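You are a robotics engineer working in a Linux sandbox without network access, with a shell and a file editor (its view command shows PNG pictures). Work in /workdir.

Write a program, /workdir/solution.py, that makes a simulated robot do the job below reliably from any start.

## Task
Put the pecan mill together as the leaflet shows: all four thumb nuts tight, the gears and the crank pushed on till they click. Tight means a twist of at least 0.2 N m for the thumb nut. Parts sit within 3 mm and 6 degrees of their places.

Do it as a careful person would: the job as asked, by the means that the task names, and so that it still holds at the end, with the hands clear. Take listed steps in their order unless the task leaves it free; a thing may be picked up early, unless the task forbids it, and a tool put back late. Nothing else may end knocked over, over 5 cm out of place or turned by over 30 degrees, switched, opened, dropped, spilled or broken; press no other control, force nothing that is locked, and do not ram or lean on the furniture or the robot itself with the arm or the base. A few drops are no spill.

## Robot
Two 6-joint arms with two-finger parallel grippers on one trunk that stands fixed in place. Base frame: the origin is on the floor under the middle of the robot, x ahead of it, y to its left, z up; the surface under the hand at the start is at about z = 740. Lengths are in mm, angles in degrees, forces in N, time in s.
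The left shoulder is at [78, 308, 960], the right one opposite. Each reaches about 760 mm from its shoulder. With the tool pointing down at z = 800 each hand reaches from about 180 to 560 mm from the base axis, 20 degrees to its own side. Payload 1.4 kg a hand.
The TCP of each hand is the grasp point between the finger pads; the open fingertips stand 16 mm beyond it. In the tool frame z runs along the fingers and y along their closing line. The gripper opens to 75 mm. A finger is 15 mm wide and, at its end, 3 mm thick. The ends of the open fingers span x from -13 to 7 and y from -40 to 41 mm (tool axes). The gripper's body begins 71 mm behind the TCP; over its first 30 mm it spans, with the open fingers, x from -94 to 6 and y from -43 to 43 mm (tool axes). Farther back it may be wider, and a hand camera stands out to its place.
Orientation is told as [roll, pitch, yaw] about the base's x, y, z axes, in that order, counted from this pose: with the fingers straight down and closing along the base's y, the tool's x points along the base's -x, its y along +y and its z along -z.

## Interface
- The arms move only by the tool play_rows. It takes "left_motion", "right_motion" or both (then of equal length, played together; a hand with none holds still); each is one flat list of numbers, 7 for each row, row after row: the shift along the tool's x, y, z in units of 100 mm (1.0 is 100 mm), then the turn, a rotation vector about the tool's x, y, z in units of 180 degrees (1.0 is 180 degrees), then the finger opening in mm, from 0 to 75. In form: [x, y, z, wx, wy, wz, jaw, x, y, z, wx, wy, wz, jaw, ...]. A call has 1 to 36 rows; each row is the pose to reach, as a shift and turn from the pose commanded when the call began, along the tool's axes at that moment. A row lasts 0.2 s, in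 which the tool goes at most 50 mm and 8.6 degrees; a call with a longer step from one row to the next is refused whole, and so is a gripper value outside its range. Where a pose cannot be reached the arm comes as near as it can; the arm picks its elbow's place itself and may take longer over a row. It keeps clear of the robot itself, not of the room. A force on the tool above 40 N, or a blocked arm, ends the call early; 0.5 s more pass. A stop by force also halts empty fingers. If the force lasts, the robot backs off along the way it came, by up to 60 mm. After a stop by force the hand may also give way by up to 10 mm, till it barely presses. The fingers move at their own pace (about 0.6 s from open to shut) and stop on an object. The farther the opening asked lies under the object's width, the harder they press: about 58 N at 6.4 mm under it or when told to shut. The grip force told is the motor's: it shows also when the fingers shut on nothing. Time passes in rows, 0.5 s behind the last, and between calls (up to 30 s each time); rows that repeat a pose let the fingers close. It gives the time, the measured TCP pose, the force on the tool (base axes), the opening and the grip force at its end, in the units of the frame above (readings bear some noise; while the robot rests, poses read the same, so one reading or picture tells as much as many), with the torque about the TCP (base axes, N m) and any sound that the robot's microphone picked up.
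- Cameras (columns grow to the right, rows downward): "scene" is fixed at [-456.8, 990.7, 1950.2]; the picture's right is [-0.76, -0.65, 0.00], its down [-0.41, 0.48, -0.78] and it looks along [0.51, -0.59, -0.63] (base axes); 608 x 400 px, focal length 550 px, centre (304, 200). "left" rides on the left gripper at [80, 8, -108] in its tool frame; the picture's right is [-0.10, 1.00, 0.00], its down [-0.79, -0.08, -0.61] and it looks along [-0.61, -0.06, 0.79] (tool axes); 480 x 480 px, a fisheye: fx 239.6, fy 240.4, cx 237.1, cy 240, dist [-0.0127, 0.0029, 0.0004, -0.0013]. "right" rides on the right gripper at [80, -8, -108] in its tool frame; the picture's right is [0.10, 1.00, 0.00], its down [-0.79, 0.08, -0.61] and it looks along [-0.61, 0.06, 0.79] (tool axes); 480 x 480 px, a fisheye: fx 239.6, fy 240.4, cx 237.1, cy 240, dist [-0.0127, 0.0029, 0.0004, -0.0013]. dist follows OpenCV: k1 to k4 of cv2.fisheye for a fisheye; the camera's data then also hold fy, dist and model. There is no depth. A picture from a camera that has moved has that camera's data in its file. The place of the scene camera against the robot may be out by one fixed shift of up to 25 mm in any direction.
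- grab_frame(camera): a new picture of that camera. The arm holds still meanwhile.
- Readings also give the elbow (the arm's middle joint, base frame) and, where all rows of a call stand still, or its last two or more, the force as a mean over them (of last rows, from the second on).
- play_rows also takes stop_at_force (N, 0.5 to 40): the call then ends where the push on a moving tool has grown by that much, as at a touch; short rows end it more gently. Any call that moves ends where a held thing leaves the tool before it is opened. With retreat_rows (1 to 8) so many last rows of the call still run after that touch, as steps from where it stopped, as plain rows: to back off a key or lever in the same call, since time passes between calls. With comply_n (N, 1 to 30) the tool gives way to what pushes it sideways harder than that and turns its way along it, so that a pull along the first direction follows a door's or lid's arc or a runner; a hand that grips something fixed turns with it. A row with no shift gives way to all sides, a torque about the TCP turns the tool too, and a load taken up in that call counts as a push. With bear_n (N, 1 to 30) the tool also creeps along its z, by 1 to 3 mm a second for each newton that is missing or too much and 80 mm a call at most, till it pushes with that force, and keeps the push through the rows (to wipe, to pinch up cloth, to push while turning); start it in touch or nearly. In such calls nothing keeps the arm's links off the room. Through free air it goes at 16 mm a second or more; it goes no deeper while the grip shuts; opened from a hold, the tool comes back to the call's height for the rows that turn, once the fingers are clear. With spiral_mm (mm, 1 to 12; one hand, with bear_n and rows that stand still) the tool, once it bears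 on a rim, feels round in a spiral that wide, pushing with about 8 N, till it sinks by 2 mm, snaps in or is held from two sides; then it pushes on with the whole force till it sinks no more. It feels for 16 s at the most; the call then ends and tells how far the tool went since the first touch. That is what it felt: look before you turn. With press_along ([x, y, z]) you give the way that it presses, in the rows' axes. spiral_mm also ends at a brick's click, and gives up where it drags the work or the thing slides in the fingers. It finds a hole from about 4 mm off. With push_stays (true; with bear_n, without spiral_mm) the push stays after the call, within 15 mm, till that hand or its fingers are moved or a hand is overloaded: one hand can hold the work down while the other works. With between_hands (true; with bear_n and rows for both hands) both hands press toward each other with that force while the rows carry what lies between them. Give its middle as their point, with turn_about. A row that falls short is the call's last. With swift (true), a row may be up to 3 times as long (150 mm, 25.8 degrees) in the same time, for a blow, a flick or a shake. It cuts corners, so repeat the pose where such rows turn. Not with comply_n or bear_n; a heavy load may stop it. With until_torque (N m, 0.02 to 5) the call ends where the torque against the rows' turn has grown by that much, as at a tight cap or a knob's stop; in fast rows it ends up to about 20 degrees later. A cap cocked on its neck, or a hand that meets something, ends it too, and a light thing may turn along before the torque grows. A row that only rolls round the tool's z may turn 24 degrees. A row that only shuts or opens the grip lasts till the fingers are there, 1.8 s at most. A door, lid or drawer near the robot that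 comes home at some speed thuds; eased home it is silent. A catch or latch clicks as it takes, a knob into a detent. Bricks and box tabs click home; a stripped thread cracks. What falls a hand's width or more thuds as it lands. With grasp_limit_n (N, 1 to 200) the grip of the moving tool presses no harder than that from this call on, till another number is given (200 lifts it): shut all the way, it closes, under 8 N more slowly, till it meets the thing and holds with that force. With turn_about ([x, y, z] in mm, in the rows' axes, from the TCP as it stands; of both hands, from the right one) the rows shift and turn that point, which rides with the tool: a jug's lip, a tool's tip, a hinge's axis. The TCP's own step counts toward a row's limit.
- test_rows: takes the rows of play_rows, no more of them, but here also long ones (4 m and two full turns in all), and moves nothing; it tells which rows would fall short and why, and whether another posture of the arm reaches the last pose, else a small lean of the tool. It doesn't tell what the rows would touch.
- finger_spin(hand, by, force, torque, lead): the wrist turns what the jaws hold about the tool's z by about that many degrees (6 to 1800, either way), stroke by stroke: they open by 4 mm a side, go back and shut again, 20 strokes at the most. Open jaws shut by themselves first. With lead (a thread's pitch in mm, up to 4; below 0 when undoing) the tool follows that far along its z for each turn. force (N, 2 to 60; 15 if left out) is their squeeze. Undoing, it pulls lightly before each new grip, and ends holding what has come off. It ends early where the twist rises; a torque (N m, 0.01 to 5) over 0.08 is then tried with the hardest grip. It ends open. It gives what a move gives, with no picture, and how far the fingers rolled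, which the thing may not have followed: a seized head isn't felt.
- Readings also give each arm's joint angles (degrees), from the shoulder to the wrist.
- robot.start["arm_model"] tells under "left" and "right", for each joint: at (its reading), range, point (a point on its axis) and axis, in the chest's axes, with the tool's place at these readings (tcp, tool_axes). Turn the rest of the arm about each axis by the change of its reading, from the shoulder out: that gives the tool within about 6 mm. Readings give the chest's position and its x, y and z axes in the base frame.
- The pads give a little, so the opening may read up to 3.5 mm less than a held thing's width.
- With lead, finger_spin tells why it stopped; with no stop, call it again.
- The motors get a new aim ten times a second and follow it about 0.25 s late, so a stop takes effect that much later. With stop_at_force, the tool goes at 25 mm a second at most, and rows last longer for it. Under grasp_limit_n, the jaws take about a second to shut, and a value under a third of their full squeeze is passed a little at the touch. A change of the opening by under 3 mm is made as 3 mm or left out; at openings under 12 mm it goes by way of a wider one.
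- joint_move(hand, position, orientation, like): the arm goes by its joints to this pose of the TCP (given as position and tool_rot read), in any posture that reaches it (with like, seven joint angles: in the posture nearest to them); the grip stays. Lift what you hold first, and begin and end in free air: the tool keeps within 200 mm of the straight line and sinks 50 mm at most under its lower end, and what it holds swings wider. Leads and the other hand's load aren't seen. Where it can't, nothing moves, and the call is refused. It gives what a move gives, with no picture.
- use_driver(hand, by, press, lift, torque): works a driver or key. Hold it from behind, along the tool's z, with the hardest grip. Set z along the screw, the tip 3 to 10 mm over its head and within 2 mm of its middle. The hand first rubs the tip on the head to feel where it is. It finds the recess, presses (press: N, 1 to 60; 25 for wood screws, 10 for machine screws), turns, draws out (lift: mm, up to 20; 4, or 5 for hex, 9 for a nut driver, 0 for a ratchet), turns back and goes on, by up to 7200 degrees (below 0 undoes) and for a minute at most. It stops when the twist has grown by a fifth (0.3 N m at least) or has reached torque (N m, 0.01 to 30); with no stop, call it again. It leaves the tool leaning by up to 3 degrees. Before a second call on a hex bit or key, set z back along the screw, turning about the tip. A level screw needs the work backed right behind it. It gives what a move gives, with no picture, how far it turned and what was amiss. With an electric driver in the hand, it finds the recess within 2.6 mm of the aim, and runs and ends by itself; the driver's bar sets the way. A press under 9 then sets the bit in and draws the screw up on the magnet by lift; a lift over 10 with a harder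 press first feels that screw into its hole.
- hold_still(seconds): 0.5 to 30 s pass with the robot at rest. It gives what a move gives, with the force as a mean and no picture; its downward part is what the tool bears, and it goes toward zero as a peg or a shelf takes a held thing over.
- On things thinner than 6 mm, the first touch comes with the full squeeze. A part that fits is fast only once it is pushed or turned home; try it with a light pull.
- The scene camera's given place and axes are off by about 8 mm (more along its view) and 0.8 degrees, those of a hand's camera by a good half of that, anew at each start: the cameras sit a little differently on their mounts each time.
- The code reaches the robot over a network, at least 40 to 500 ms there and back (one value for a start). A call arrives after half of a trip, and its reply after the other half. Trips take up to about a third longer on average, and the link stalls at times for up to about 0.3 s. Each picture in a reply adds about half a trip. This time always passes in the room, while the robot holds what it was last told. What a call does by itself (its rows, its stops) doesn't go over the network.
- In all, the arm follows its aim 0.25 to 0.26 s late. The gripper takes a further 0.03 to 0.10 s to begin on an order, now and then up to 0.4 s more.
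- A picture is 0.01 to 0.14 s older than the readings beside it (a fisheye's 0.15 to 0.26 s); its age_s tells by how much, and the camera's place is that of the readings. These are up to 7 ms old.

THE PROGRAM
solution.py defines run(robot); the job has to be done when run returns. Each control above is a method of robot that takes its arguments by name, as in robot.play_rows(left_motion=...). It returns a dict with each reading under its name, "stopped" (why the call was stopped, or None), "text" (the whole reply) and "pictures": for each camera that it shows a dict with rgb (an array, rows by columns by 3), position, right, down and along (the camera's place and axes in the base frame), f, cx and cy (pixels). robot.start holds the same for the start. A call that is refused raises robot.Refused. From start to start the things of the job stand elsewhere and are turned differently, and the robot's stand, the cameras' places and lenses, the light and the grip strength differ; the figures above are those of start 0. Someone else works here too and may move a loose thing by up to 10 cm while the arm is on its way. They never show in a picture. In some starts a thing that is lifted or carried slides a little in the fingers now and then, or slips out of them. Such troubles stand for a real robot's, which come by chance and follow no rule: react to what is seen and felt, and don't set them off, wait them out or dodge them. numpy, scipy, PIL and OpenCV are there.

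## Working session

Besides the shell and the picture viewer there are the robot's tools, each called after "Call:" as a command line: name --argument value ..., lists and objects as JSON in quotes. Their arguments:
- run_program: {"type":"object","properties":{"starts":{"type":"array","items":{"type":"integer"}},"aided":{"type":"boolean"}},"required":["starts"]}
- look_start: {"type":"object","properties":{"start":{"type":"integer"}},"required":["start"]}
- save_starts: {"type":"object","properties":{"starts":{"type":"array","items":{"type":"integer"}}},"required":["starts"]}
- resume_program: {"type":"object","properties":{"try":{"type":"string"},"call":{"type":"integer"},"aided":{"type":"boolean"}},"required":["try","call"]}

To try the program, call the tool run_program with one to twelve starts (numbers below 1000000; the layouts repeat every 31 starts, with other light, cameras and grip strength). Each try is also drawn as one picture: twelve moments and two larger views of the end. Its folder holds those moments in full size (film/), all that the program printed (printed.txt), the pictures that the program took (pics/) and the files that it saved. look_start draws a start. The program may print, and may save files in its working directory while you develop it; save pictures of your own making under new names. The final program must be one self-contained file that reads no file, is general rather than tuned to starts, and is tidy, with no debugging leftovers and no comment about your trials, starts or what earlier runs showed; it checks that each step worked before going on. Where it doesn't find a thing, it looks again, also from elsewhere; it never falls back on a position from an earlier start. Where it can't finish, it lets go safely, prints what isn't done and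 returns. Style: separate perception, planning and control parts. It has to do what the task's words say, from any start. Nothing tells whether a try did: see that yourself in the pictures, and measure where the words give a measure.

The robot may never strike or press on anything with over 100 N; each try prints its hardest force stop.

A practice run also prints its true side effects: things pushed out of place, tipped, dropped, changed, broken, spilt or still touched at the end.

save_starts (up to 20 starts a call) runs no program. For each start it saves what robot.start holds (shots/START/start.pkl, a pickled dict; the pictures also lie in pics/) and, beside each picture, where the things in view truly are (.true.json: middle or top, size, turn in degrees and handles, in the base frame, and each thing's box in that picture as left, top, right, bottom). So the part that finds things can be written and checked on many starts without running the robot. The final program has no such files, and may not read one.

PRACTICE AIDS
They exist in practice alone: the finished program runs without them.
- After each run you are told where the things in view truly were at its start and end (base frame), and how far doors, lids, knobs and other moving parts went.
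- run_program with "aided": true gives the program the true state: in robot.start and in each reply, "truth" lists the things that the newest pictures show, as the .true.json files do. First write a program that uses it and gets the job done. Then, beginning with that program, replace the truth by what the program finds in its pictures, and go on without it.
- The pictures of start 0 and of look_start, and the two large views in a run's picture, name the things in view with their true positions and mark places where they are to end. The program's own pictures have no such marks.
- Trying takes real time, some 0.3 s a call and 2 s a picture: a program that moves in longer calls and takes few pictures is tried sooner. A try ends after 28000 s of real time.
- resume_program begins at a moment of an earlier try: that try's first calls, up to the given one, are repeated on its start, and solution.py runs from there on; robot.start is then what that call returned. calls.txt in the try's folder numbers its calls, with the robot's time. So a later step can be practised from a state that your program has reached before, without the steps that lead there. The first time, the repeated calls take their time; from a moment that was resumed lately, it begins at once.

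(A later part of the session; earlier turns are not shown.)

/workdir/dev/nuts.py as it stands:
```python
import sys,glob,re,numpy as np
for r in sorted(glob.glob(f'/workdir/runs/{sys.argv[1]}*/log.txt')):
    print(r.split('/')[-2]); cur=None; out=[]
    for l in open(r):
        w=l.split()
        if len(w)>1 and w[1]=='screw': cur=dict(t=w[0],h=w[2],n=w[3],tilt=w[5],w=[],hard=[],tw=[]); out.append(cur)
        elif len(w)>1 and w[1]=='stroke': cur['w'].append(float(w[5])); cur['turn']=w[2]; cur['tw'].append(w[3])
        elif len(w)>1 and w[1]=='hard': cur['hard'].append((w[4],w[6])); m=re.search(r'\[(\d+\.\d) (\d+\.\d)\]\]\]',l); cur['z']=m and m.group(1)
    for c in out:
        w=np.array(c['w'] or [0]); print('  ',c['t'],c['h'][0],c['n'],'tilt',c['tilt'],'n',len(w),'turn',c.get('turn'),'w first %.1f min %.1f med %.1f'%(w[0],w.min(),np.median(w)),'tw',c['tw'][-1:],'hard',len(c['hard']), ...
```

Call:
run_program --starts '[167,168,169,170,171,172,173,174,175,176,177,178]' --aided true

```text
start 167: the program ran to its end; ended at 2941 s after 1123 calls; force stops 0; side effects: none; picture: runs/045_start167/film.png
truly, at the start (base frame, mm): mill frame middle [521.0, 165.0, 824.0], turned -161.0 degrees; catch box middle [399.0, 365.0, 762.0], turned -85.0 degrees; white bearing middle [416.0, 578.0, 752.0], turned -86.0 degrees; blue bearing middle [471.0, 286.0, 757.0], turned 1.0 degrees; white bearing middle [679.0, 502.0, 752.0], turned -26.0 degrees; blue bearing middle [295.0, 383.0, 757.0], turned -81.0 degrees; black roller middle [615.0, 395.0, 769.0], turned -65.0 degrees; silver roller middle [636.0, 329.0, 769.0], turned -65.0 degrees; hopper middle [515.0, -88.0, 770.0], turned -84.0 degrees; finger guard middle [528.0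, -245.0, 762.0], turned 3.0 degrees; hopper lid middle [395.0, -303.0, 758.0], turned -137.0 degrees; black gear middle [349.0, 10.0, 750.0], turned -165.0 degrees; brass gear middle [293.0, 280.0, 750.0], turned -154.0 degrees; crank middle [328.0, -148.0, 763.0], turned -85.0 degrees; thumb nut middle [411.0, -19.0, 748.0], turned 85.0 degrees; thumb nut middle [646.0, 18.0, 748.0], turned 30.0 degrees
truly, at the end (base frame, mm): mill frame middle [407.0, 135.0, 824.0], turned -163.0 degrees; catch box middle [400.0, 152.0, 770.0], turned -163.0 degrees; blue bearing middle [396.0, 173.0, 872.0], turned -163.0 degrees; hopper middle [408.0, 131.0, 920.0], turned 17.0 degrees; finger guard middle [408.0, 131.0, 917.0], turned 108.0 degrees; hopper lid middle [393.0, 127.0, 966.0], turned -73.0 degrees; black gear middle [409.0, 198.0, 854.0], turned -163.0 degrees; brass gear middle [370.0, 188.0, 854.0], turned 17.0 degrees; crank middle [361.0, 220.0, 826.0], turned -164.0 degrees; thumb nut middle [492.0, 111.0, 903.0], turned 49.0 degrees; thumb nut middle [324.0, 150.0, 903.0], turned 15.0 degrees; thumb nut middle [466.0, 195.0, 903.0], turned -78.0 degrees; thumb nut middle [351.0, 66.0, 903.0], turned -119.0 degrees; tasting dish middle [360.0, -485.0, 749.0], turned -90.0 degrees; tasting dish middle [360.0, -580.0, 749.0], turned -90.0 degrees; bearing rack middle [405.0, 465.0, 747.0], turned -90.0 degrees
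The mill is put together.

start 168: the program ran to its end; ended at 3776 s after 1440 calls; force stops 0; side effects: none; picture: runs/045_start168/film.png
truly, at the start (base frame, mm): mill frame middle [503.0, 101.0, 824.0], turned -92.0 degrees; catch box middle [409.0, 279.0, 762.0], turned 84.0 degrees; white bearing middle [451.0, 537.0, 752.0], turned -77.0 degrees; blue bearing middle [668.0, 392.0, 757.0], turned -146.0 degrees; white bearing middle [437.0, 402.0, 758.0], turned -88.0 degrees; blue bearing middle [602.0, 499.0, 757.0], turned 91.0 degrees; black roller middle [719.0, 288.0, 769.0], turned -73.0 degrees; silver roller middle [730.0, 220.0, 769.0], turned -73.0 degrees; hopper middle [593.0, -171.0, 770.0], turned -84.0 degrees; finger guard middle [335.0, -264.0, 762.0], turned -39.0 degrees; hopper lid middle [432.0, -384.0, 758.0], turned -138.0 degrees; black gear middle [372.0, 100.0, 750.0], turned -151.0 degrees; brass gear middle [409.0, -241.0, 750.0], turned 90.0 degrees; crank middle [374.0, -65.0, 751.0], turned -34.0 degrees; thumb nut middle [379.0, 184.0, 748.0], turned -14.0 degrees; thumb nut middle [628.0, 83.0, 748.0], turned 8.0 degrees
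truly, at the end (base frame, mm): mill frame middle [496.0, 70.0, 824.0], turned -74.0 degrees; catch box middle [478.0, 66.0, 770.0], turned -74.0 degrees; blue bearing middle [458.0, 59.0, 872.0], turned -74.0 degrees; hopper middle [502.0, 71.0, 920.0], turned -74.0 degrees; finger guard middle [502.0, 71.0, 917.0], turned 15.0 degrees; hopper lid middle [503.0, 70.0, 961.0], turned -73.0 degrees; black gear middle [433.0, 72.0, 854.0], turned -74.0 degrees; brass gear middle [444.0, 34.0, 854.0], turned -74.0 degrees; crank middle [411.0, 26.0, 826.0], turned -74.0 degrees; thumb nut middle [563.0, 12.0, 903.0], turned 119.0 degrees; thumb nut middle [438.0, 130.0, 903.0], turned -43.0 degrees; thumb nut middle [522.0, 155.0, 903.0], turned -23.0 degrees; thumb nut middle [622.0, 30.0, 748.0], turned 29.0 degrees; tasting dish middle [410.0, -535.0, 749.0], turned -90.0 degrees; tasting dish middle [410.0, -630.0, 749.0], turned -90.0 degrees; bearing rack middle [462.0, 404.0, 747.0], turned -88.0 degrees
FAILED putting the thumb nut in the thumb nut is not where it was
FAILED tightening the thumb nut the thumb nut is not where it was
The mill is put together.

start 169: the program ran to its end; ended at 2893 s after 1111 calls; force stops 0; side effects: none; picture: runs/045_start169/film.png
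truly, at the start (base frame, mm): mill frame middle [389.0, -102.0, 824.0], turned 0.0 degrees; catch box middle [314.0, 87.0, 762.0], turned 137.0 degrees; white bearing middle [275.0, 386.0, 752.0], turned 41.0 degrees; blue bearing middle [543.0, 309.0, 757.0], turned -108.0 degrees; white bearing middle [571.0, -7.0, 752.0], turned -96.0 degrees; blue bearing middle [450.0, 133.0, 757.0], turned -105.0 degrees; black roller middle [575.0, 202.0, 769.0], turned -85.0 degrees; silver roller middle [572.0, 134.0, 769.0], turned -85.0 degrees; hopper middle [523.0, -287.0, 770.0], turned -80.0 degrees; finger guard middle [395.0, -318.0, 762.0], turned 74.0 degrees; hopper lid middle [454.0, -546.0, 758.0], turned 24.0 degrees; black gear middle [251.0, -162.0, 750.0], turned 6.0 degrees; brass gear middle [261.0, -291.0, 750.0], turned 62.0 degrees; crank middle [386.0, -412.0, 751.0], turned -19.0 degrees; thumb nut middle [545.0, -101.0, 748.0], turned 103.0 degrees; thumb nut middle [331.0, -264.0, 748.0], turned -176.0 degrees
truly, at the end (base frame, mm): mill frame middle [392.0, -98.0, 824.0], turned -18.0 degrees; catch box middle [385.0, -115.0, 770.0], turned -18.0 degrees; white bearing middle [380.0, -136.0, 842.0], turned -18.0 degrees; blue bearing middle [380.0, -136.0, 872.0], turned -17.0 degrees; hopper middle [394.0, -95.0, 920.0], turned -17.0 degrees; finger guard middle [395.0, -94.0, 917.0], turned 73.0 degrees; hopper lid middle [395.0, -94.0, 961.0], turned 163.0 degrees; black gear middle [356.0, -149.0, 854.0], turned 163.0 degrees; brass gear middle [393.0, -161.0, 854.0], turned 162.0 degrees; crank middle [383.0, -194.0, 826.0], turned -18.0 degrees; thumb nut middle [451.0, -158.0, 903.0], turned 89.0 degrees; thumb nut middle [477.0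, -74.0, 903.0], turned 145.0 degrees; thumb nut middle [310.0, -113.0, 903.0], turned -65.0 degrees; thumb nut middle [336.0, -29.0, 903.0], turned 165.0 degrees; end cap middle [310.0, 573.0, 757.0], turned -90.0 degrees; wing nut middle [310.0, 620.0, 758.0], turned 0.0 degrees
The mill is put together.

start 170: the program ran to its end; ended at 4085 s after 1516 calls; force stops 1, the hardest at 52 N; side effects: none; picture: runs/045_start170/film.png
truly, at the start (base frame, mm): mill frame middle [571.0, 47.0, 824.0], turned -88.0 degrees; catch box middle [379.0, 138.0, 762.0], turned 150.0 degrees; white bearing middle [661.0, 400.0, 752.0], turned 119.0 degrees; blue bearing middle [349.0, 358.0, 757.0], turned -123.0 degrees; white bearing middle [422.0, 430.0, 752.0], turned 11.0 degrees; blue bearing middle [466.0, 170.0, 757.0], turned -88.0 degrees; black roller middle [639.0, 283.0, 769.0], turned -97.0 degrees; silver roller middle [622.0, 217.0, 769.0], turned -97.0 degrees; hopper middle [567.0, -250.0, 770.0], turned -100.0 degrees; finger guard middle [359.0, -3.0, 762.0], turned 53.0 degrees; hopper lid middle [535.0, -476.0, 758.0], turned 73.0 degrees; black gear middle [446.0, -46.0, 750.0], turned -42.0 degrees; brass gear middle [329.0, -111.0, 750.0], turned 28.0 degrees; crank middle [432.0, -310.0, 751.0], turned -97.0 degrees; thumb nut middle [684.0, 10.0, 748.0], turned 3.0 degrees; thumb nut middle [722.0, -41.0, 748.0], turned 72.0 degrees
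truly, at the end (base frame, mm): mill frame middle [432.0, 125.0, 824.0], turned 3.0 degrees; catch box middle [435.0, 107.0, 770.0], turned 3.0 degrees; blue bearing middle [435.0, 86.0, 872.0], turned 3.0 degrees; hopper middle [431.0, 131.0, 920.0], turned 3.0 degrees; finger guard middle [432.0, 132.0, 917.0], turned 93.0 degrees; hopper lid middle [431.0, 131.0, 961.0], turned -179.0 degrees; black gear middle [416.0, 65.0, 854.0], turned 3.0 degrees; brass gear middle [456.0, 67.0, 854.0], turned -176.0 degrees; crank middle [459.0, 33.0, 826.0], turned 4.0 degrees; thumb nut middle [360.0, 83.0, 903.0], turned -105.0 degrees; thumb nut middle [508.0, 90.0, 903.0], turned 115.0 degrees; thumb nut middle [504.0, 178.0, 903.0], turned 13.0 degrees; thumb nut middle [356.0, 171.0, 903.0], turned -46.0 degrees; end cap middle [410.0, 623.0, 757.0], turned -90.0 degrees; wing nut middle [410.0, 670.0, 758.0], turned 0.0 degrees; bearing rack middle [459.0, 320.0, 747.0], turned -92.0 degrees
The mill is put together.

start 171: the program ran to its end; ended at 2959 s after 1168 calls; force stops 0; side effects: none; picture: runs/045_start171/film.png
truly, at the start (base frame, mm): mill frame middle [526.0, 61.0, 824.0], turned 100.0 degrees; catch box middle [348.0, 85.0, 762.0], turned 144.0 degrees; white bearing middle [483.0, 258.0, 752.0], turned -107.0 degrees; blue bearing middle [586.0, 445.0, 757.0], turned -5.0 degrees; white bearing middle [377.0, 212.0, 752.0], turned -94.0 degrees; blue bearing middle [589.0, 412.0, 757.0], turned -176.0 degrees; black roller middle [675.0, 311.0, 769.0], turned -69.0 degrees; silver roller middle [691.0, 244.0, 769.0], turned -69.0 degrees; hopper middle [532.0, -191.0, 770.0], turned -100.0 degrees; finger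 guard middle [423.0, -349.0, 762.0], turned 125.0 degrees; hopper lid middle [544.0, -462.0, 758.0], turned 24.0 degrees; black gear middle [410.0, -117.0, 750.0], turned -175.0 degrees; brass gear middle [336.0, -58.0, 750.0], turned 95.0 degrees; crank middle [310.0, -176.0, 751.0], turned 29.0 degrees; thumb nut middle [406.0, -59.0, 748.0], turned 175.0 degrees; thumb nut middle [540.0, -363.0, 748.0], turned 104.0 degrees
truly, at the end (base frame, mm): mill frame middle [428.0, 90.0, 824.0], turned 30.0 degrees; white bearing middle [403.0, 133.0, 842.0], turned 30.0 degrees; blue bearing middle [403.0, 133.0, 872.0], turned 30.0 degrees; black roller middle [412.0, 78.0, 854.0], turned 31.0 degrees; silver roller middle [451.0, 91.0, 854.0], turned 30.0 degrees; hopper middle [425.0, 93.0, 920.0], turned -150.0 degrees; crank middle [492.0, 19.0, 826.0], turned 30.0 degrees; thumb nut middle [468.0, 170.0, 903.0], turned 21.0 degrees; thumb nut middle [339.0, 96.0, 903.0], turned 157.0 degrees; thumb nut middle [512.0, 93.0, 903.0], turned -35.0 degrees; thumb nut middle [383.0, 20.0, 903.0], turned 47.0 degrees; tasting dish middle [360.0, -585.0, 749.0], turned -90.0 degrees; bearing rack middle [405.0, 365.0, 747.0], turned -90.0 degrees; end cap middle [360.0, 673.0, 757.0], turned -90.0 degrees; tasting dish middle [360.0, -680.0, 749.0], turned -90.0 degrees; tasting dish middle [460.0, -589.0, 749.0], turned -90.0 degrees
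The mill is put together.

start 172: the program ran to its end; ended at 4990 s after 1979 calls; force stops 0; side effects: none; picture: runs/045_start172/film.png
truly, at the start (base frame, mm): mill frame middle [420.0, 161.0, 824.0], turned -93.0 degrees; catch box middle [612.0, 241.0, 762.0], turned 166.0 degrees; white bearing middle [459.0, 569.0, 752.0], turned -4.0 degrees; blue bearing middle [477.0, 291.0, 757.0], turned 3.0 degrees; white bearing middle [597.0, 484.0, 752.0], turned -172.0 degrees; blue bearing middle [273.0, 299.0, 757.0], turned 14.0 degrees; black roller middle [521.0, 415.0, 769.0], turned -90.0 degrees; silver roller middle [513.0, 347.0, 769.0], turned -90.0 degrees; hopper middle [509.0, -72.0, 770.0], turned -91.0 degrees; finger guard middle [326.0, -14.0, 762.0], turned -72.0 degrees; hopper lid middle [521.0, -356.0, 758.0], turned -61.0 degrees; black gear middle [246.0, 28.0, 750.0], turned 97.0 degrees; brass gear middle [252.0, 225.0, 750.0], turned 127.0 degrees; crank middle [246.0, -238.0, 751.0], turned -29.0 degrees; thumb nut middle [324.0, -177.0, 748.0], turned -180.0 degrees; thumb nut middle [314.0, -309.0, 748.0], turned -87.0 degrees
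truly, at the end (base frame, mm): mill frame middle [404.0, 146.0, 824.0], turned -167.0 degrees; blue bearing middle [396.0, 184.0, 872.0], turned 12.0 degrees; hopper middle [404.0, 141.0, 920.0], turned 12.0 degrees; hopper lid middle [404.0, 142.0, 961.0], turned 12.0 degrees; black gear middle [412.0, 208.0, 854.0], turned -168.0 degrees; thumb nut middle [487.0, 114.0, 903.0], turned 129.0 degrees; thumb nut middle [467.0, 200.0, 903.0], turned 177.0 degrees; tasting dish middle [310.0, -485.0, 749.0], turned -90.0 degrees; bearing rack middle [355.0, 465.0, 747.0], turned -90.0 degrees; tasting dish middle [310.0, -580.0, 749.0], turned -90.0 degrees; tasting dish middle [410.0, -489.0, 749.0], turned -90.0 degrees; tasting dish middle [410.0, -584.0, 749.0], turned -90.0 degrees; tasting dish middle [510.0, -493.0, 749.0], turned -90.0 degrees; end cap middle [310.0, 773.0, 757.0], turned -90.0 degrees; tasting dish middle [510.0, -588.0, 749.0], turned -90.0 degrees; roller rest middle [529.0, 381.0, 756.0], turned -89.0 degrees
FAILED putting the thumb nut in the fingers have missed the thumb nut
FAILED tightening the thumb nut the thumb nut is not to be found
The mill is put together.

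start 173: the program ran to its end; ended at 2623 s after 1008 calls; force stops 0; side effects: none; picture: runs/045_start173/film.png
truly, at the start (base frame, mm): mill frame middle [438.0, 116.0, 824.0], turned -88.0 degrees; catch box middle [331.0, 307.0, 762.0], turned -83.0 degrees; white bearing middle [226.0, 378.0, 752.0], turned 118.0 degrees; blue bearing middle [296.0, 177.0, 757.0], turned -135.0 degrees; white bearing middle [296.0, 530.0, 752.0], turned -22.0 degrees; blue bearing middle [632.0, 212.0, 757.0], turned -54.0 degrees; black roller middle [562.0, 398.0, 769.0], turned -100.0 degrees; silver roller middle [541.0, 332.0, 769.0], turned -100.0 degrees; hopper middle [534.0, -148.0, 770.0], turned -97.0 degrees; finger guard middle [352.0, -166.0, 762.0], turned 104.0 degrees; hopper lid middle [438.0, -335.0, 758.0], turned -3.0 degrees; black gear middle [377.0, -242.0, 750.0], turned -119.0 degrees; brass gear middle [415.0, -74.0, 750.0], turned 34.0 degrees; crank middle [305.0, -340.0, 751.0], turned -68.0 degrees; thumb nut middle [235.0, -9.0, 748.0], turned 24.0 degrees; thumb nut middle [310.0, 105.0, 748.0], turned -70.0 degrees
truly, at the end (base frame, mm): mill frame middle [472.0, 188.0, 824.0], turned -123.0 degrees; catch box middle [457.0, 197.0, 770.0], turned -123.0 degrees; blue bearing middle [440.0, 210.0, 872.0], turned 56.0 degrees; hopper middle [475.0, 185.0, 920.0], turned -123.0 degrees; hopper lid middle [476.0, 185.0, 961.0], turned 57.0 degrees; black gear middle [434.0, 238.0, 854.0], turned -124.0 degrees; brass gear middle [412.0, 205.0, 854.0], turned 56.0 degrees; crank middle [385.0, 225.0, 826.0], turned -124.0 degrees; thumb nut middle [554.0, 222.0, 903.0], turned 47.0 degrees; thumb nut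 middle [399.0, 147.0, 903.0], turned -118.0 degrees; thumb nut middle [472.0, 99.0, 903.0], turned 40.0 degrees; thumb nut middle [480.0, 271.0, 903.0], turned 128.0 degrees; tasting dish middle [310.0, -535.0, 749.0], turned -90.0 degrees; bearing rack middle [355.0, 415.0, 747.0], turned -90.0 degrees; tasting dish middle [310.0, -630.0, 749.0], turned -90.0 degrees; tasting dish middle [410.0, -539.0, 749.0], turned -90.0 degrees
The mill is put together.

start 174: the program ran to its end; ended at 2754 s after 1124 calls; force stops 0; side effects: none; picture: runs/045_start174/film.png
truly, at the start (base frame, mm): mill frame middle [539.0, 117.0, 824.0], turned -92.0 degrees; catch box middle [473.0, 297.0, 762.0], turned 0.0 degrees; white bearing middle [600.0, 489.0, 752.0], turned 115.0 degrees; blue bearing middle [471.0, 581.0, 757.0], turned 137.0 degrees; white bearing middle [347.0, 133.0, 752.0], turned 146.0 degrees; blue bearing middle [725.0, 467.0, 757.0], turned -37.0 degrees; black roller middle [689.0, 339.0, 769.0], turned -85.0 degrees; silver roller middle [687.0, 271.0, 769.0], turned -85.0 degrees; hopper middle [589.0, -111.0, 770.0], turned -97.0 degrees; finger guard middle [498.0, -379.0, 762.0], turned 142.0 degrees; hopper lid middle [638.0, -282.0, 758.0], turned -113.0 degrees; black gear middle [387.0, -376.0, 750.0], turned -106.0 degrees; brass gear middle [412.0, -294.0, 750.0], turned 136.0 degrees; crank middle [385.0, -16.0, 751.0], turned 29.0 degrees; thumb nut middle [405.0, 194.0, 748.0], turned 178.0 degrees; thumb nut middle [378.0, -117.0, 748.0], turned -9.0 degrees
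truly, at the end (base frame, mm): mill frame middle [427.0, 222.0, 824.0], turned -10.0 degrees; catch box middle [425.0, 204.0, 770.0], turned -10.0 degrees; blue bearing middle [421.0, 183.0, 872.0], turned -9.0 degrees; hopper middle [427.0, 227.0, 920.0], turned -10.0 degrees; hopper lid middle [425.0, 227.0, 965.0], turned -99.0 degrees; black gear middle [398.0, 166.0, 854.0], turned 170.0 degrees; brass gear middle [438.0, 159.0, 854.0], turned -10.0 degrees; crank middle [433.0, 126.0, 826.0], turned -10.0 degrees; thumb nut middle [348.0, 196.0, 903.0], turned -97.0 degrees; thumb nut middle [363.0, 283.0, 903.0], turned -60.0 degrees; thumb nut middle [493.0, 171.0, 903.0], turned 80.0 degrees; thumb nut middle [508.0, 257.0, 903.0], turned -47.0 degrees; tasting dish middle [410.0, -535.0, 749.0], turned -90.0 degrees; bearing rack middle [455.0, 415.0, 747.0], turned -90.0 degrees; tasting dish middle [410.0, -630.0, 749.0], turned -90.0 degrees; end cap middle [410.0, 723.0, 757.0], turned -90.0 degrees
The mill is put together.

start 175: the program ran to its end; ended at 803 s after 347 calls; force stops 0; side effects: mill bin is still touched; picture: runs/045_start175/film.png
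truly, at the start (base frame, mm): mill frame middle [420.0, 42.0, 824.0], turned -83.0 degrees; catch box middle [260.0, 185.0, 762.0], turned 28.0 degrees; white bearing middle [269.0, 34.0, 752.0], turned -130.0 degrees; blue bearing middle [264.0, 399.0, 757.0], turned -31.0 degrees; white bearing middle [349.0, 217.0, 752.0], turned -88.0 degrees; blue bearing middle [371.0, 407.0, 757.0], turned -51.0 degrees; black roller middle [592.0, 256.0, 769.0], turned -81.0 degrees; silver roller middle [594.0, 188.0, 769.0], turned -81.0 degrees; hopper middle [518.0, -221.0, 770.0], turned -100.0 degrees; finger guard middle [262.0, -486.0, 762.0], turned -163.0 degrees; hopper lid middle [462.0, -488.0, 758.0], turned -70.0 degrees; black gear middle [377.0, -173.0, 750.0], turned -148.0 degrees; brass gear middle [251.0, -323.0, 750.0], turned 143.0 degrees; crank middle [269.0, -398.0, 751.0], turned -125.0 degrees; thumb nut middle [582.0, 7.0, 748.0], turned -17.0 degrees; thumb nut middle [313.0, -152.0, 748.0], turned 150.0 degrees
truly, at the end (base frame, mm): mill frame middle [399.0, 19.0, 824.0], turned -137.0 degrees; catch box middle [405.0, 18.0, 1114.0], turned 161.0 degrees; white bearing middle [413.0, 207.0, 752.0], turned -80.0 degrees; blue bearing middle [264.0, 399.0, 757.0], turned -31.0 degrees; white bearing middle [349.0, 217.0, 752.0], turned -88.0 degrees; blue bearing middle [371.0, 407.0, 757.0], turned -51.0 degrees; black roller middle [592.0, 256.0, 769.0], turned -81.0 degrees; silver roller middle [594.0, 188.0, 769.0], turned -81.0 degrees; hopper middle [518.0, -221.0, 770.0], turned -100.0 degrees; finger guard middle [262.0, -486.0, 762.0], turned -163.0 degrees; hopper lid middle [462.0, -488.0, 758.0], turned -70.0 degrees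; black gear middle [377.0, -173.0, 750.0], turned -148.0 degrees; brass gear middle [251.0, -323.0, 750.0], turned 143.0 degrees; crank middle [269.0, -398.0, 751.0], turned -125.0 degrees; thumb nut middle [313.0, -152.0, 748.0], turned 150.0 degrees; thumb nut middle [264.0, -221.0, 748.0], turned 72.0 degrees
FAILED putting the catch box in there is no room for the catch box
FAILED sliding the catch box home there is no room for the catch box
FAILED putting the white bearing in there is no room for the catch box
Giving up: there is no room for the catch box. Not done: putting the white bearing in; putting the white bearing in; putting the black roller in; putting the si
The hands are not clear: there is no room for the catch box.

start 176: the program ran to its end; ended at 2457 s after 935 calls; force stops 0; side effects: none; picture: runs/045_start176/film.png
truly, at the start (base frame, mm): mill frame middle [320.0, 100.0, 824.0], turned 2.0 degrees; catch box middle [292.0, 299.0, 762.0], turned 97.0 degrees; white bearing middle [420.0, 275.0, 752.0], turned -107.0 degrees; blue bearing middle [591.0, 150.0, 757.0], turned -24.0 degrees; white bearing middle [443.0, 518.0, 752.0], turned 75.0 degrees; blue bearing middle [573.0, 464.0, 757.0], turned -32.0 degrees; black roller middle [554.0, 365.0, 769.0], turned -88.0 degrees; silver roller middle [548.0, 297.0, 769.0], turned -88.0 degrees; hopper middle [498.0, -100.0, 770.0], turned -74.0 degrees; finger guard middle [272.0, -324.0, 762.0], turned -147.0 degrees; hopper lid middle [369.0, -361.0, 758.0], turned -176.0 degrees; black gear middle [329.0, -95.0, 750.0], turned 156.0 degrees; brass gear middle [322.0, -188.0, 750.0], turned 37.0 degrees; crank middle [507.0, -359.0, 751.0], turned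 -23.0 degrees; thumb nut middle [563.0, -262.0, 748.0], turned -52.0 degrees; thumb nut middle [265.0, -23.0, 748.0], turned 36.0 degrees
truly, at the end (base frame, mm): mill frame middle [351.0, 125.0, 824.0], turned 0.0 degrees; catch box middle [350.0, 107.0, 770.0], turned 0.0 degrees; blue bearing middle [351.0, 85.0, 872.0], turned 0.0 degrees; white bearing middle [352.0, 174.0, 842.0], turned 0.0 degrees; blue bearing middle [352.0, 174.0, 872.0], turned 0.0 degrees; black roller middle [331.0, 122.0, 854.0], turned -1.0 degrees; silver roller middle [372.0, 114.0, 854.0], turned -180.0 degrees; hopper middle [352.0, 131.0, 920.0], turned 0.0 degrees; finger guard middle [352.0, 131.0, 917.0], turned -1.0 degrees; hopper lid middle [351.0, 132.0, 961.0], turned -91.0 degrees; black gear middle [330.0, 65.0, 854.0], turned -1.0 degrees; brass gear middle [371.0, 65.0, 854.0], turned 180.0 degrees; crank middle [372.0, 31.0, 826.0], turned -1.0 degrees; thumb nut middle [278.0, 174.0, 903.0], turned -12.0 degrees; thumb nut middle [426.0, 173.0, 903.0], turned 151.0 degrees; thumb nut middle [277.0, 86.0, 903.0], turned 32.0 degrees
The mill is put together.

start 177: the program ran to its end; ended at 3247 s after 1325 calls; force stops 0; side effects: none; picture: runs/045_start177/film.png
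truly, at the start (base frame, mm): mill frame middle [481.0, 148.0, 824.0], turned 5.0 degrees; catch box middle [494.0, 323.0, 762.0], turned -110.0 degrees; white bearing middle [511.0, 600.0, 752.0], turned -137.0 degrees; blue bearing middle [759.0, 515.0, 757.0], turned 87.0 degrees; white bearing middle [409.0, 407.0, 752.0], turned -171.0 degrees; blue bearing middle [396.0, 503.0, 757.0], turned -119.0 degrees; black roller middle [718.0, 382.0, 769.0], turned -106.0 degrees; silver roller middle [691.0, 319.0, 769.0], turned -106.0 degrees; hopper middle [688.0, -7.0, 770.0], turned -91.0 degrees; finger guard middle [455.0, -112.0, 762.0], turned -166.0 degrees; hopper lid middle [555.0, -192.0, 758.0], turned -77.0 degrees; black gear middle [445.0, -216.0, 750.0], turned 108.0 degrees; brass gear middle [535.0, -320.0, 750.0], turned -85.0 degrees; crank middle [463.0, -12.0, 751.0], turned 105.0 degrees; thumb nut middle [654.0, -179.0, 748.0], turned -154.0 degrees; thumb nut middle [746.0, -153.0, 748.0], turned 62.0 degrees
truly, at the end (base frame, mm): mill frame middle [448.0, 236.0, 824.0], turned -1.0 degrees; catch box middle [447.0, 218.0, 770.0], turned -1.0 degrees; blue bearing middle [448.0, 198.0, 872.0], turned -1.0 degrees; hopper middle [449.0, 242.0, 920.0], turned -1.0 degrees; hopper lid middle [449.0, 242.0, 961.0], turned -91.0 degrees; black gear middle [427.0, 177.0, 854.0], turned 178.0 degrees; brass gear middle [467.0, 176.0, 854.0], turned -2.0 degrees; crank middle [467.0, 142.0, 826.0], turned -2.0 degrees; thumb nut middle [373.0, 199.0, 903.0], turned -106.0 degrees; thumb nut middle [521.0, 196.0, 903.0], turned -80.0 degrees; thumb nut middle [375.0, 287.0, 903.0], turned 18.0 degrees; thumb nut middle [523.0, 284.0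, 903.0], turned -154.0 degrees; tasting dish middle [460.0, -485.0, 749.0], turned -90.0 degrees; tasting dish middle [460.0, -580.0, 749.0], turned -90.0 degrees; bearing rack middle [504.0, 464.0, 747.0], turned -90.0 degrees; tasting dish middle [560.0, -489.0, 749.0], turned -90.0 degrees
The mill is put together.

start 178: the program ran to its end; ended at 3370 s after 1400 calls; force stops 1, the hardest at 40 N; side effects: none; picture: runs/045_start178/film.png
truly, at the start (base frame, mm): mill frame middle [447.0, 0.0, 824.0], turned -99.0 degrees; catch box middle [292.0, 204.0, 762.0], turned -96.0 degrees; white bearing middle [314.0, 454.0, 752.0], turned 170.0 degrees; blue bearing middle [249.0, 55.0, 757.0], turned 110.0 degrees; white bearing middle [602.0, 320.0, 752.0], turned 106.0 degrees; blue bearing middle [482.0, 263.0, 757.0], turned -73.0 degrees; black roller middle [671.0, 129.0, 769.0], turned -125.0 degrees; silver roller middle [625.0, 79.0, 769.0], turned -125.0 degrees; hopper middle [476.0, -264.0, 770.0], turned 96.0 degrees; finger guard middle [289.0, -383.0, 762.0], turned -2.0 degrees; hopper lid middle [554.0, -475.0, 758.0], turned -145.0 degrees; black gear middle [393.0, 187.0, 750.0], turned -14.0 degrees; brass gear middle [355.0, -255.0, 750.0], turned 65.0 degrees; crank middle [277.0, -86.0, 751.0], turned 54.0 degrees; thumb nut middle [593.0, -96.0, 748.0], turned -47.0 degrees; thumb nut middle [333.0, -194.0, 748.0], turned 74.0 degrees
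truly, at the end (base frame, mm): mill frame middle [408.0, 53.0, 824.0], turned -136.0 degrees; catch box middle [395.0, 65.0, 770.0], turned -136.0 degrees; white bearing middle [380.0, 81.0, 842.0], turned -136.0 degrees; blue bearing middle [380.0, 81.0, 872.0], turned -136.0 degrees; white bearing middle [443.0, 17.0, 842.0], turned -136.0 degrees; blue bearing middle [443.0, 17.0, 872.0], turned 44.0 degrees; black roller middle [420.0, 69.0, 854.0], turned 44.0 degrees; silver roller middle [384.0, 48.0, 854.0], turned -135.0 degrees; hopper middle [412.0, 49.0, 920.0], turned -137.0 degrees; finger guard middle [412.0, 49.0, 917.0], turned 133.0 degrees; hopper lid middle [411.0, 49.0, 961.0], turned -46.0 degrees; black gear middle [380.0, 110.0, 854.0], turned -136.0 degrees; brass gear middle [350.0, 83.0, 854.0], turned 45.0 degrees; crank middle [325.0, 106.0, 826.0], turned -136.0 degrees; thumb nut middle [328.0, 29.0, 903.0], turned -43.0 degrees; thumb nut middle [434.0, 132.0, 903.0], turned 26.0 degrees
The mill is put together.
```

```bash
cd /workdir; python3 dev/nuts.py 045; for n in 167 168 169 170 171 172 173 174 175 176 177 178; do echo "== $n"; grep -a "TROUBLE\|FAILED" runs/045_start$n/log.txt | cut -c1-130; done
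```

```text
045_start167
   1075 l 4 tilt 20 n 97 turn 6.1 w first 25.3 min 24.6 med 25.3 tw ['0.16'] hard 2 0.35 0.43 25.8 895.0
   1508 r 12 tilt 30 n 27 turn 6.2 w first 24.6 min 24.5 med 25.4 tw ['0.25'] hard 1 0.48 26.1 895.0
   1801 l 9 tilt 10 n 37 turn 6.2 w first 25.8 min 24.6 med 25.4 tw ['0.3'] hard 1 0.49 24.2 895.0
   2247 l 12 tilt 30 n 27 turn 6.2 w first 24.6 min 24.3 med 25.4 tw ['0.18'] hard 2 0.38 0.53 25.4 895.0
045_start168
   1398 l 12 tilt 30 n 27 turn 6.2 w first 25.2 min 24.4 med 25.6 tw ['0.3'] hard 1 0.54 25.6 895.0
   1750 r 6 tilt 40 n 58 turn 6.0 w first 26.0 min 24.6 med 25.5 tw ['0.19'] hard 2 0.32 0.57 25.2 895.0
   2152 l 12 tilt 30 n 27 turn 6.2 w first 25.8 min 24.6 med 25.4 tw ['0.22'] hard 1 0.62 25.6 895.0
045_start169
   1117 l 12 tilt 30 n 27 turn 6.2 w first 25.8 min 24.6 med 25.8 tw ['0.16'] hard 2 0.33 0.44 25.4 895.0
   1397 r 4 tilt 20 n 99 turn 6.2 w first 24.7 min 24.6 med 26.0 tw ['0.18'] hard 1 0.48 24.0 895.0
   1832 r 10 tilt 10 n 33 turn 6.2 w first 26.2 min 24.6 med 26.2 tw ['0.18'] hard 2 0.31 0.44 24.1 895.0
   2184 r 9 tilt 10 n 39 turn 6.3 w first 24.7 min 23.6 med 25.7 tw ['None'] hard 1 0.45 25.7 895.0
045_start170
   1542 l 12 tilt 30 n 27 turn 6.2 w first 26.2 min 24.7 med 25.8 tw ['0.15'] hard 2 0.38 0.63 25.1 895.0
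   1844 l 9 tilt 10 n 41 turn 6.7 w first 25.8 min 23.6 med 25.8 tw ['None'] hard 3 0.42 0.23 0.52 23.9 895.0
   2685 l 12 tilt 30 n 27 turn 6.2 w first 25.1 min 24.7 med 25.8 tw ['0.28'] hard 1 0.43 25.8 895.0
   3096 l 4 tilt 20 n 98 turn 6.1 w first 26.2 min 24.7 med 25.9 tw ['0.12'] hard 1 0.42 24.7 895.0
045_start171
   1229 l 11 tilt 10 n 30 turn 6.2 w first 24.6 min 24.6 med 25.8 tw ['0.13'] hard 4 0.29 0.41 0.5 24.0 895.0
   1552 l 12 tilt 0 n 27 turn 6.2 w first 24.6 min 24.6 med 25.8 tw ['0.19'] hard 3 0.19 0.3 0.55 24.0 895.0
   1855 l 9 tilt 0 n 39 turn 6.3 w first 25.8 min 23.1 med 25.2 tw ['None'] hard 2 0.32 0.47 24.6 895.0
   2182 l 5 tilt 40 n 73 turn 6.1 w first 24.9 min 24.6 med 25.8 tw ['0.22'] hard 2 0.16 0.49 24.0 895.0
045_start172
   861 l 9 tilt 10 n 37 turn 6.2 w first 24.8 min 24.8 med 25.7 tw ['0.23'] hard 2 0.42 0.48 24.2 895.0
   1557 l 12 tilt 30 n 27 turn 6.2 w first 24.8 min 24.5 med 25.7 tw ['0.18'] hard 3 0.25 0.39 0.5 24.2 895.0
   1930 l 12 tilt 0 n 25 turn 5.7 w first 24.5 min 24.5 med 25.7 tw ['0.12'] hard 13 0.25 0.39 0.6 23.9 895.0
045_start173
   924 l 7 tilt 40 n 49 turn 5.9 w first 25.8 min 24.7 med 24.7 tw ['0.32'] hard 2 0.4 0.46 25.2 895.0
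   1276 l 11 tilt 0 n 29 turn 6.0 w first 26.2 min 24.7 med 25.7 tw ['0.18'] hard 2 0.32 0.35 25.7 895.0
   1560 l 12 tilt 0 n 27 turn 6.2 w first 25.7 min 24.7 med 25.7 tw ['0.19'] hard 3 0.32 0.19 0.47 23.8 895.0
   1843 l 11 tilt 0 n 29 turn 6.0 w first 24.8 min 24.7 med 25.7 tw ['0.14'] hard 2 0.33 0.42 24.0 895.0
045_start174
   1123 l 12 tilt 30 n 28 turn 6.4 w first 24.7 min 24.5 med 25.7 tw ['0.2'] hard 2 0.01 0.5 24.2 895.0
   1402 l 9 tilt 10 n 37 turn 6.2 w first 26.0 min 24.7 med 25.6 tw ['0.21'] hard 1 0.49 25.4 895.0
   1737 l 12 tilt 30 n 31 turn 7.1 w first 25.0 min 24.7 med 25.4 tw ['0.19'] hard 1 0.44 24.2 895.0
   2049 l 9 tilt 10 n 37 turn 6.2 w first 26.0 min 24.6 med 25.7 tw ['0.27'] hard 1 0.54 24.5 895.0
045_start175
045_start176
   869 l 12 tilt 30 n 26 turn 6.0 w first 24.6 min 24.6 med 25.4 tw ['0.13'] hard 3 0.15 0.31 0.58 25.0 895.0
   1154 l 12 tilt 0 n 27 turn 6.2 w first 25.6 min 24.5 med 25.6 tw ['0.26'] hard 2 0.37 0.54 25.8 895.0
   1463 l 12 tilt 30 n 27 turn 6.2 w first 24.6 min 24.6 med 25.4 tw ['0.28'] hard 2 0.08 0.45 24.2 895.0
   1760 l 9 tilt 10 n 37 turn 6.2 w first 25.9 min 24.6 med 25.6 tw ['0.25'] hard 1 0.53 24.6 895.0
045_start177
   1156 l 12 tilt 30 n 27 turn 6.2 w first 24.6 min 24.6 med 25.3 tw ['0.23'] hard 2 0.36 0.48 25.6 895.0
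   1514 l 9 tilt 10 n 38 turn 6.2 w first 25.3 min 23.0 med 25.0 tw ['None'] hard 2 0.38 0.64 24.0 895.0
   1856 l 12 tilt 30 n 27 turn 6.2 w first 24.6 min 24.6 med 25.6 tw ['0.36'] hard 2 0.15 0.42 24.3 895.0
   2385 l 9 tilt 10 n 36 turn 6.0 w first 25.6 min 24.3 med 25.6 tw ['0.12'] hard 3 0.15 0.3 0.47 23.7 895.0
045_start178
   1496 l 6 tilt 40 n 53 turn 5.5 w first 25.0 min 25.0 med 25.7 tw ['0.12'] hard 8 -0.02 -0.01 -0.0 25.4 895.0
   1751 l 6 tilt 40 n 3 turn 5.8 w first 25.0 min 25.0 med 25.7 tw ['0.15'] hard 5 0.41 -0.07 0.42 25.7 895.0
   1914 r 12 tilt 30 n 31 turn 7.1 w first 26.1 min 24.6 med 25.7 tw ['0.12'] hard 3 0.27 0.4 0.63 24.2 895.0
   2224 l 12 tilt 0 n 27 turn 6.2 w first 25.4 min 24.6 med 25.7 tw ['0.21'] hard 3 0.3 0.3 0.54 23.8 895.0
   2548 l 12 tilt 0 n 27 turn 6.2 w first 24.6 min 24.6 med 25.7 tw ['0.21'] hard 2 0.22 0.43 23.8 895.0
== 167
 2066 TROUBLE the thumb nut lies a little elsewhere @put_in>fetch>take>venture>close_in
== 168
  477 TROUBLE the left arm stopped: stopped in row 4 (left hand): the held thing left the tool; the commanded pose is now the meas
  620 TROUBLE the white bearing lies a little elsewhere @put_in>fetch>take>venture>close_in
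  852 TROUBLE the black roller has slid in the fingers @put_in>insert>take_aim
 1227 TROUBLE the right arm stopped: stopped in row 5 (right hand): the held thing left the tool; the commanded pose is now the me
 2379 TROUBLE the thumb nut is not where it was @put_in>fetch>make_way
 2396 TROUBLE the thumb nut is not where it was @put_in>fetch>make_way
 2419 TROUBLE the thumb nut is not where it was @put_in>fetch>make_way
 2443 TROUBLE the thumb nut is not where it was @put_in>fetch>make_way
 2470 TROUBLE the thumb nut is not where it was @put_in>fetch>make_way
 2492 TROUBLE the thumb nut is not where it was @put_in>fetch>make_way
 2519 TROUBLE the thumb nut is not where it was @put_in>fetch>make_way
 2544 TROUBLE the thumb nut is not where it was @put_in>fetch>make_way
 2571 TROUBLE the thumb nut is not where it was @put_in>fetch>make_way
 2596 TROUBLE the thumb nut is not where it was @put_in>fetch>make_way
 2619 TROUBLE the thumb nut is not where it was @put_in>fetch>make_way
 2643 TROUBLE the thumb nut is not where it was @put_in>fetch>make_way
 2643 FAILED putting the thumb nut in the thumb nut is not where it was
 2643 TROUBLE the thumb nut is not where it was @screw_down>put_in>fetch>make_way
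 2674 TROUBLE the thumb nut is not where it was @screw_down>put_in>fetch>make_way
 2699 TROUBLE the thumb nut is not where it was @screw_down>put_in>fetch>make_way
 2724 TROUBLE the thumb nut is not where it was @screw_down>put_in>fetch>make_way
 2749 TROUBLE the thumb nut is not where it was @screw_down>put_in>fetch>make_way
 2826 TROUBLE the thumb nut is not where it was @screw_down>put_in>fetch>make_way
 2860 TROUBLE the thumb nut is not where it was @screw_down>put_in>fetch>make_way
 2892 TROUBLE the thumb nut is not where it was @screw_down>put_in>fetch>make_way
 2925 TROUBLE the thumb nut is not where it was @screw_down>put_in>fetch>make_way
 2947 TROUBLE the thumb nut is not where it was @screw_down>put_in>fetch>make_way
 2972 TROUBLE the thumb nut is not where it was @screw_down>put_in>fetch>make_way
 2996 TROUBLE the thumb nut is not where it was @screw_down>put_in>fetch>make_way
 2996 FAILED tightening the thumb nut the thumb nut is not where it was
 3271 TROUBLE the left arm stopped: stopped in row 8 (left hand): the held thing left the tool; the commanded pose is now the meas
 3334 TROUBLE the fingers have missed the crank @put_in>fetch>take>seize
 3406 TROUBLE the fingers have missed the crank @put_in>fetch>take>seize
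 3634 TROUBLE the right arm stopped: stopped in row 6 (right hand): the held thing left the tool; the commanded pose is now the me
== 169
== 170
 1064 TROUBLE the left arm stopped: stopped in row 13 (left hand): the held thing left the tool; the commanded pose is now the mea
 1228 TROUBLE the fingers have missed the blue bearing @put_in>fetch>take>seize
 1256 TROUBLE the fingers have missed the blue bearing @put_in>fetch>take>seize
 1281 TROUBLE the fingers have missed the blue bearing @put_in>fetch>take>seize
 1342 TROUBLE the fingers have missed the blue bearing @put_in>fetch>regrasp>hand_over>seize
 2177 TROUBLE the thumb nut sits askew in the right hand @put_in>insert>take_aim>check_hold
 3900 TROUBLE the left arm stopped: stopped in row 11 (left hand): the held thing left the tool; the commanded pose is now the mea
== 171
  338 TROUBLE the catch box is not where it was @put_in>fetch>take>venture>close_in
  647 TROUBLE the white bearing has slid in the fingers @put_in>insert>take_aim
 1061 TROUBLE the right arm stopped: stopped in row 5 (right hand): the held thing left the tool; the commanded pose is now the me
== 172
  703 TROUBLE the hopper is not where it was @put_in>fetch>take>venture>close_in
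 1142 TROUBLE the right arm stopped: stopped in row 14 (right hand): the held thing left the tool; the commanded pose is now the m
 1244 TROUBLE the right arm stopped: stopped in row 16 (right hand): the held thing left the tool; the commanded pose is now the m
 2403 TROUBLE the thumb nut is not to be found @put_in>fetch
 2658 TROUBLE the thumb nut is not where it was @put_in>fetch>make_way>rake_in>venture>close_in
 2742 TROUBLE the thumb nut lies a little elsewhere @put_in>fetch>take>venture>close_in
 2748 TROUBLE the thumb nut lies a little elsewhere @put_in>fetch>take>venture>close_in
 2774 TROUBLE the fingers have missed the thumb nut @put_in>fetch>take>seize
 2778 TROUBLE the thumb nut lies a little elsewhere @put_in>fetch>take>venture>close_in
 2809 TROUBLE the fingers have missed the thumb nut @put_in>fetch>take>seize
 2813 TROUBLE the thumb nut lies a little elsewhere @put_in>fetch>take>venture>close_in
 2818 TROUBLE the thumb nut lies a little elsewhere @put_in>fetch>take>venture>close_in
 2848 TROUBLE the fingers have missed the thumb nut @put_in>fetch>take>seize
 2853 TROUBLE the thumb nut lies a little elsewhere @put_in>fetch>take>venture>close_in
 2878 TROUBLE the fingers have missed the thumb nut @put_in>fetch>take>seize
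 2878 FAILED putting the thumb nut in the fingers have missed the thumb nut
 2882 TROUBLE the thumb nut lies a little elsewhere @screw_down>put_in>fetch>take>venture>close_in
 2888 TROUBLE the thumb nut lies a little elsewhere @screw_down>put_in>fetch>take>venture>close_in
 2914 TROUBLE the fingers have missed the thumb nut @screw_down>put_in>fetch>take>seize
 2918 TROUBLE the thumb nut lies a little elsewhere @screw_down>put_in>fetch>take>venture>close_in
 2946 TROUBLE the fingers have missed the thumb nut @screw_down>put_in>fetch>take>seize
 2950 TROUBLE the thumb nut lies a little elsewhere @screw_down>put_in>fetch>take>venture>close_in
 2954 TROUBLE the thumb nut lies a little elsewhere @screw_down>put_in>fetch>take>venture>close_in
 2959 TROUBLE the thumb nut is not where it was @screw_down>put_in>fetch>take>venture>close_in
 3374 TROUBLE the thumb nut is not to be found @screw_down>put_in>fetch
 3611 TROUBLE the thumb nut is not where it was @screw_down>put_in>fetch>make_way>rake_in>venture>close_in
 4022 TROUBLE the thumb nut is not to be found @screw_down>put_in>fetch
 4243 TROUBLE the thumb nut is not to be found @screw_down>put_in>fetch
 4243 FAILED tightening the thumb nut the thumb nut is not to be found
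 4615 TROUBLE the finger guard lies a little elsewhere @put_in>fetch>take>venture>close_in
 4741 TROUBLE the right arm stopped: stopped in row 7 (right hand): the held thing left the tool; the commanded pose is now the me
== 173
  573 TROUBLE the silver roller has slid in the fingers @put_in>insert>take_aim
== 174
== 175
  352 TROUBLE the left arm stopped: stopped in row 12 (left hand): the arm was blocked; the commanded pose is now the measured one
  358 TROUBLE the left arm stopped: stopped in row 9 (left hand): the arm was blocked; the commanded pose is now the measured one 
  365 TROUBLE the left arm stopped: stopped in row 9 (left hand): the arm was blocked; the commanded pose is now the measured one 
  484 TROUBLE the fingers have missed the catch box @put_in>fetch>regrasp>hand_over>seize
  490 TROUBLE the catch box has slid in the fingers @put_in>fetch>regrasp>hand_over
  517 TROUBLE the fingers have missed the catch box @put_in>fetch>regrasp>hand_over>seize
  616 TROUBLE the catch box is not where it was @put_in>fetch>regrasp>hand_over>close_in
  652 TROUBLE the fingers have missed the catch box @put_in>fetch>regrasp>hand_over>seize
  660 TROUBLE the catch box has slid in the fingers @put_in>fetch>regrasp>hand_over
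  662 TROUBLE there is no room for the catch box @recover>put_back
  664 TROUBLE there is no room for the catch box @recover>put_back
  667 TROUBLE there is no room for the catch box @recover>put_back
  667 FAILED putting the catch box in there is no room for the catch box
  700 TROUBLE the fingers have missed the catch box @slide_box_home>put_in>fetch>regrasp>hand_over>seize
  728 TROUBLE the fingers have missed the catch box @slide_box_home>put_in>fetch>regrasp>hand_over>seize
  752 TROUBLE the fingers have missed the catch box @slide_box_home>put_in>fetch>regrasp>hand_over>seize
  754 TROUBLE there is no room for the catch box @recover>put_back
  756 TROUBLE there is no room for the catch box @recover>put_back
  759 TROUBLE there is no room for the catch box @recover>put_back
  761 TROUBLE there is no room for the catch box @recover>put_back
  764 TROUBLE there is no room for the catch box @recover>put_back
  766 TROUBLE there is no room for the catch box @recover>put_back
  768 TROUBLE there is no room for the catch box @recover>put_back
  769 TROUBLE there is no room for the catch box @recover>put_back
  771 TROUBLE there is no room for the catch box @recover>put_back
  771 FAILED sliding the catch box home there is no room for the catch box
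  771 TROUBLE there is no room for the catch box @put_in>fetch>set_aside
  772 TROUBLE there is no room for the catch box @recover>put_back
  774 TROUBLE there is no room for the catch box @recover>put_back
  775 TROUBLE there is no room for the catch box @recover>put_back
  776 TROUBLE there is no room for the catch box @recover>put_back
  778 TROUBLE there is no room for the catch box @recover>put_back
  779 TROUBLE there is no room for the catch box @recover>put_back
  781 TROUBLE there is no room for the catch box @recover>put_back
  782 TROUBLE there is no room for the catch box @recover>put_back
  784 TROUBLE there is no room for the catch box @recover>put_back
  785 TROUBLE there is no room for the catch box @recover>put_back
  786 TROUBLE there is no room for the catch box @recover>put_back
  786 FAILED putting the white bearing in there is no room for the catch box
  786 TROUBLE there is no room for the catch box @clear_away>put_back
  788 TROUBLE there is no room for the catch box @recover>put_back
  790 TROUBLE there is no room for the catch box @recover>put_back
  791 TROUBLE there is no room for the catch box @recover>put_back
  793 TROUBLE there is no room for the catch box @recover>put_back
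  794 TROUBLE there is no room for the catch box @recover>put_back
  796 TROUBLE there is no room for the catch box @recover>put_back
  797 TROUBLE there is no room for the catch box @recover>put_back
  798 TROUBLE there is no room for the catch box @recover>put_back
  800 TROUBLE there is no room for the catch box @recover>put_back
  801 TROUBLE there is no room for the catch box @recover>put_back
  803 TROUBLE there is no room for the catch box @recover>put_back
== 176
  711 TROUBLE the right arm stopped: stopped in row 5 (right hand): the held thing left the tool; the commanded pose is now the me
 2374 TROUBLE the hopper lid is not where it was @put_in>fetch>take>venture>close_in
== 177
 1406 TROUBLE the thumb nut sits askew in the left hand @put_in>insert>take_aim>check_hold
 2214 TROUBLE the hopper lid is not where it was @put_in>fetch>make_way>move_aside>take>venture>close_in
 2994 TROUBLE the fingers have missed the finger guard @put_in>fetch>regrasp>hand_over>seize
 3014 TROUBLE the fingers have missed the finger guard @put_in>fetch>regrasp>hand_over>seize
 3038 TROUBLE the fingers have missed the finger guard @put_in>fetch>regrasp>hand_over>seize
 3144 TROUBLE the finger guard has slid in the fingers @put_in>insert>take_aim
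== 178
  243 TROUBLE the catch box has slid in the fingers @put_in>insert>take_aim
  910 TROUBLE the blue bearing does not go in @put_in>insert
 1098 TROUBLE the right arm stopped: stopped in row 8 (right hand): the held thing left the tool; the commanded pose is now the me
 1159 TROUBLE the right arm stopped: stopped in row 4 (right hand): the held thing left the tool; the commanded pose is now the me
 1220 TROUBLE the hopper is not where it was @put_in>fetch>take>venture>close_in
 1336 TROUBLE the thumb nut lies a little elsewhere @put_in>fetch>take>venture>close_in
 1748 TROUBLE the thumb nut does not come tight @screw_down
 2474 TROUBLE the fingers have missed the thumb nut @put_in>fetch>take>seize
 3094 TROUBLE the right arm stopped: stopped in row 1 (right hand): the force on the tool passed its limit at 40 N (the readings a
```

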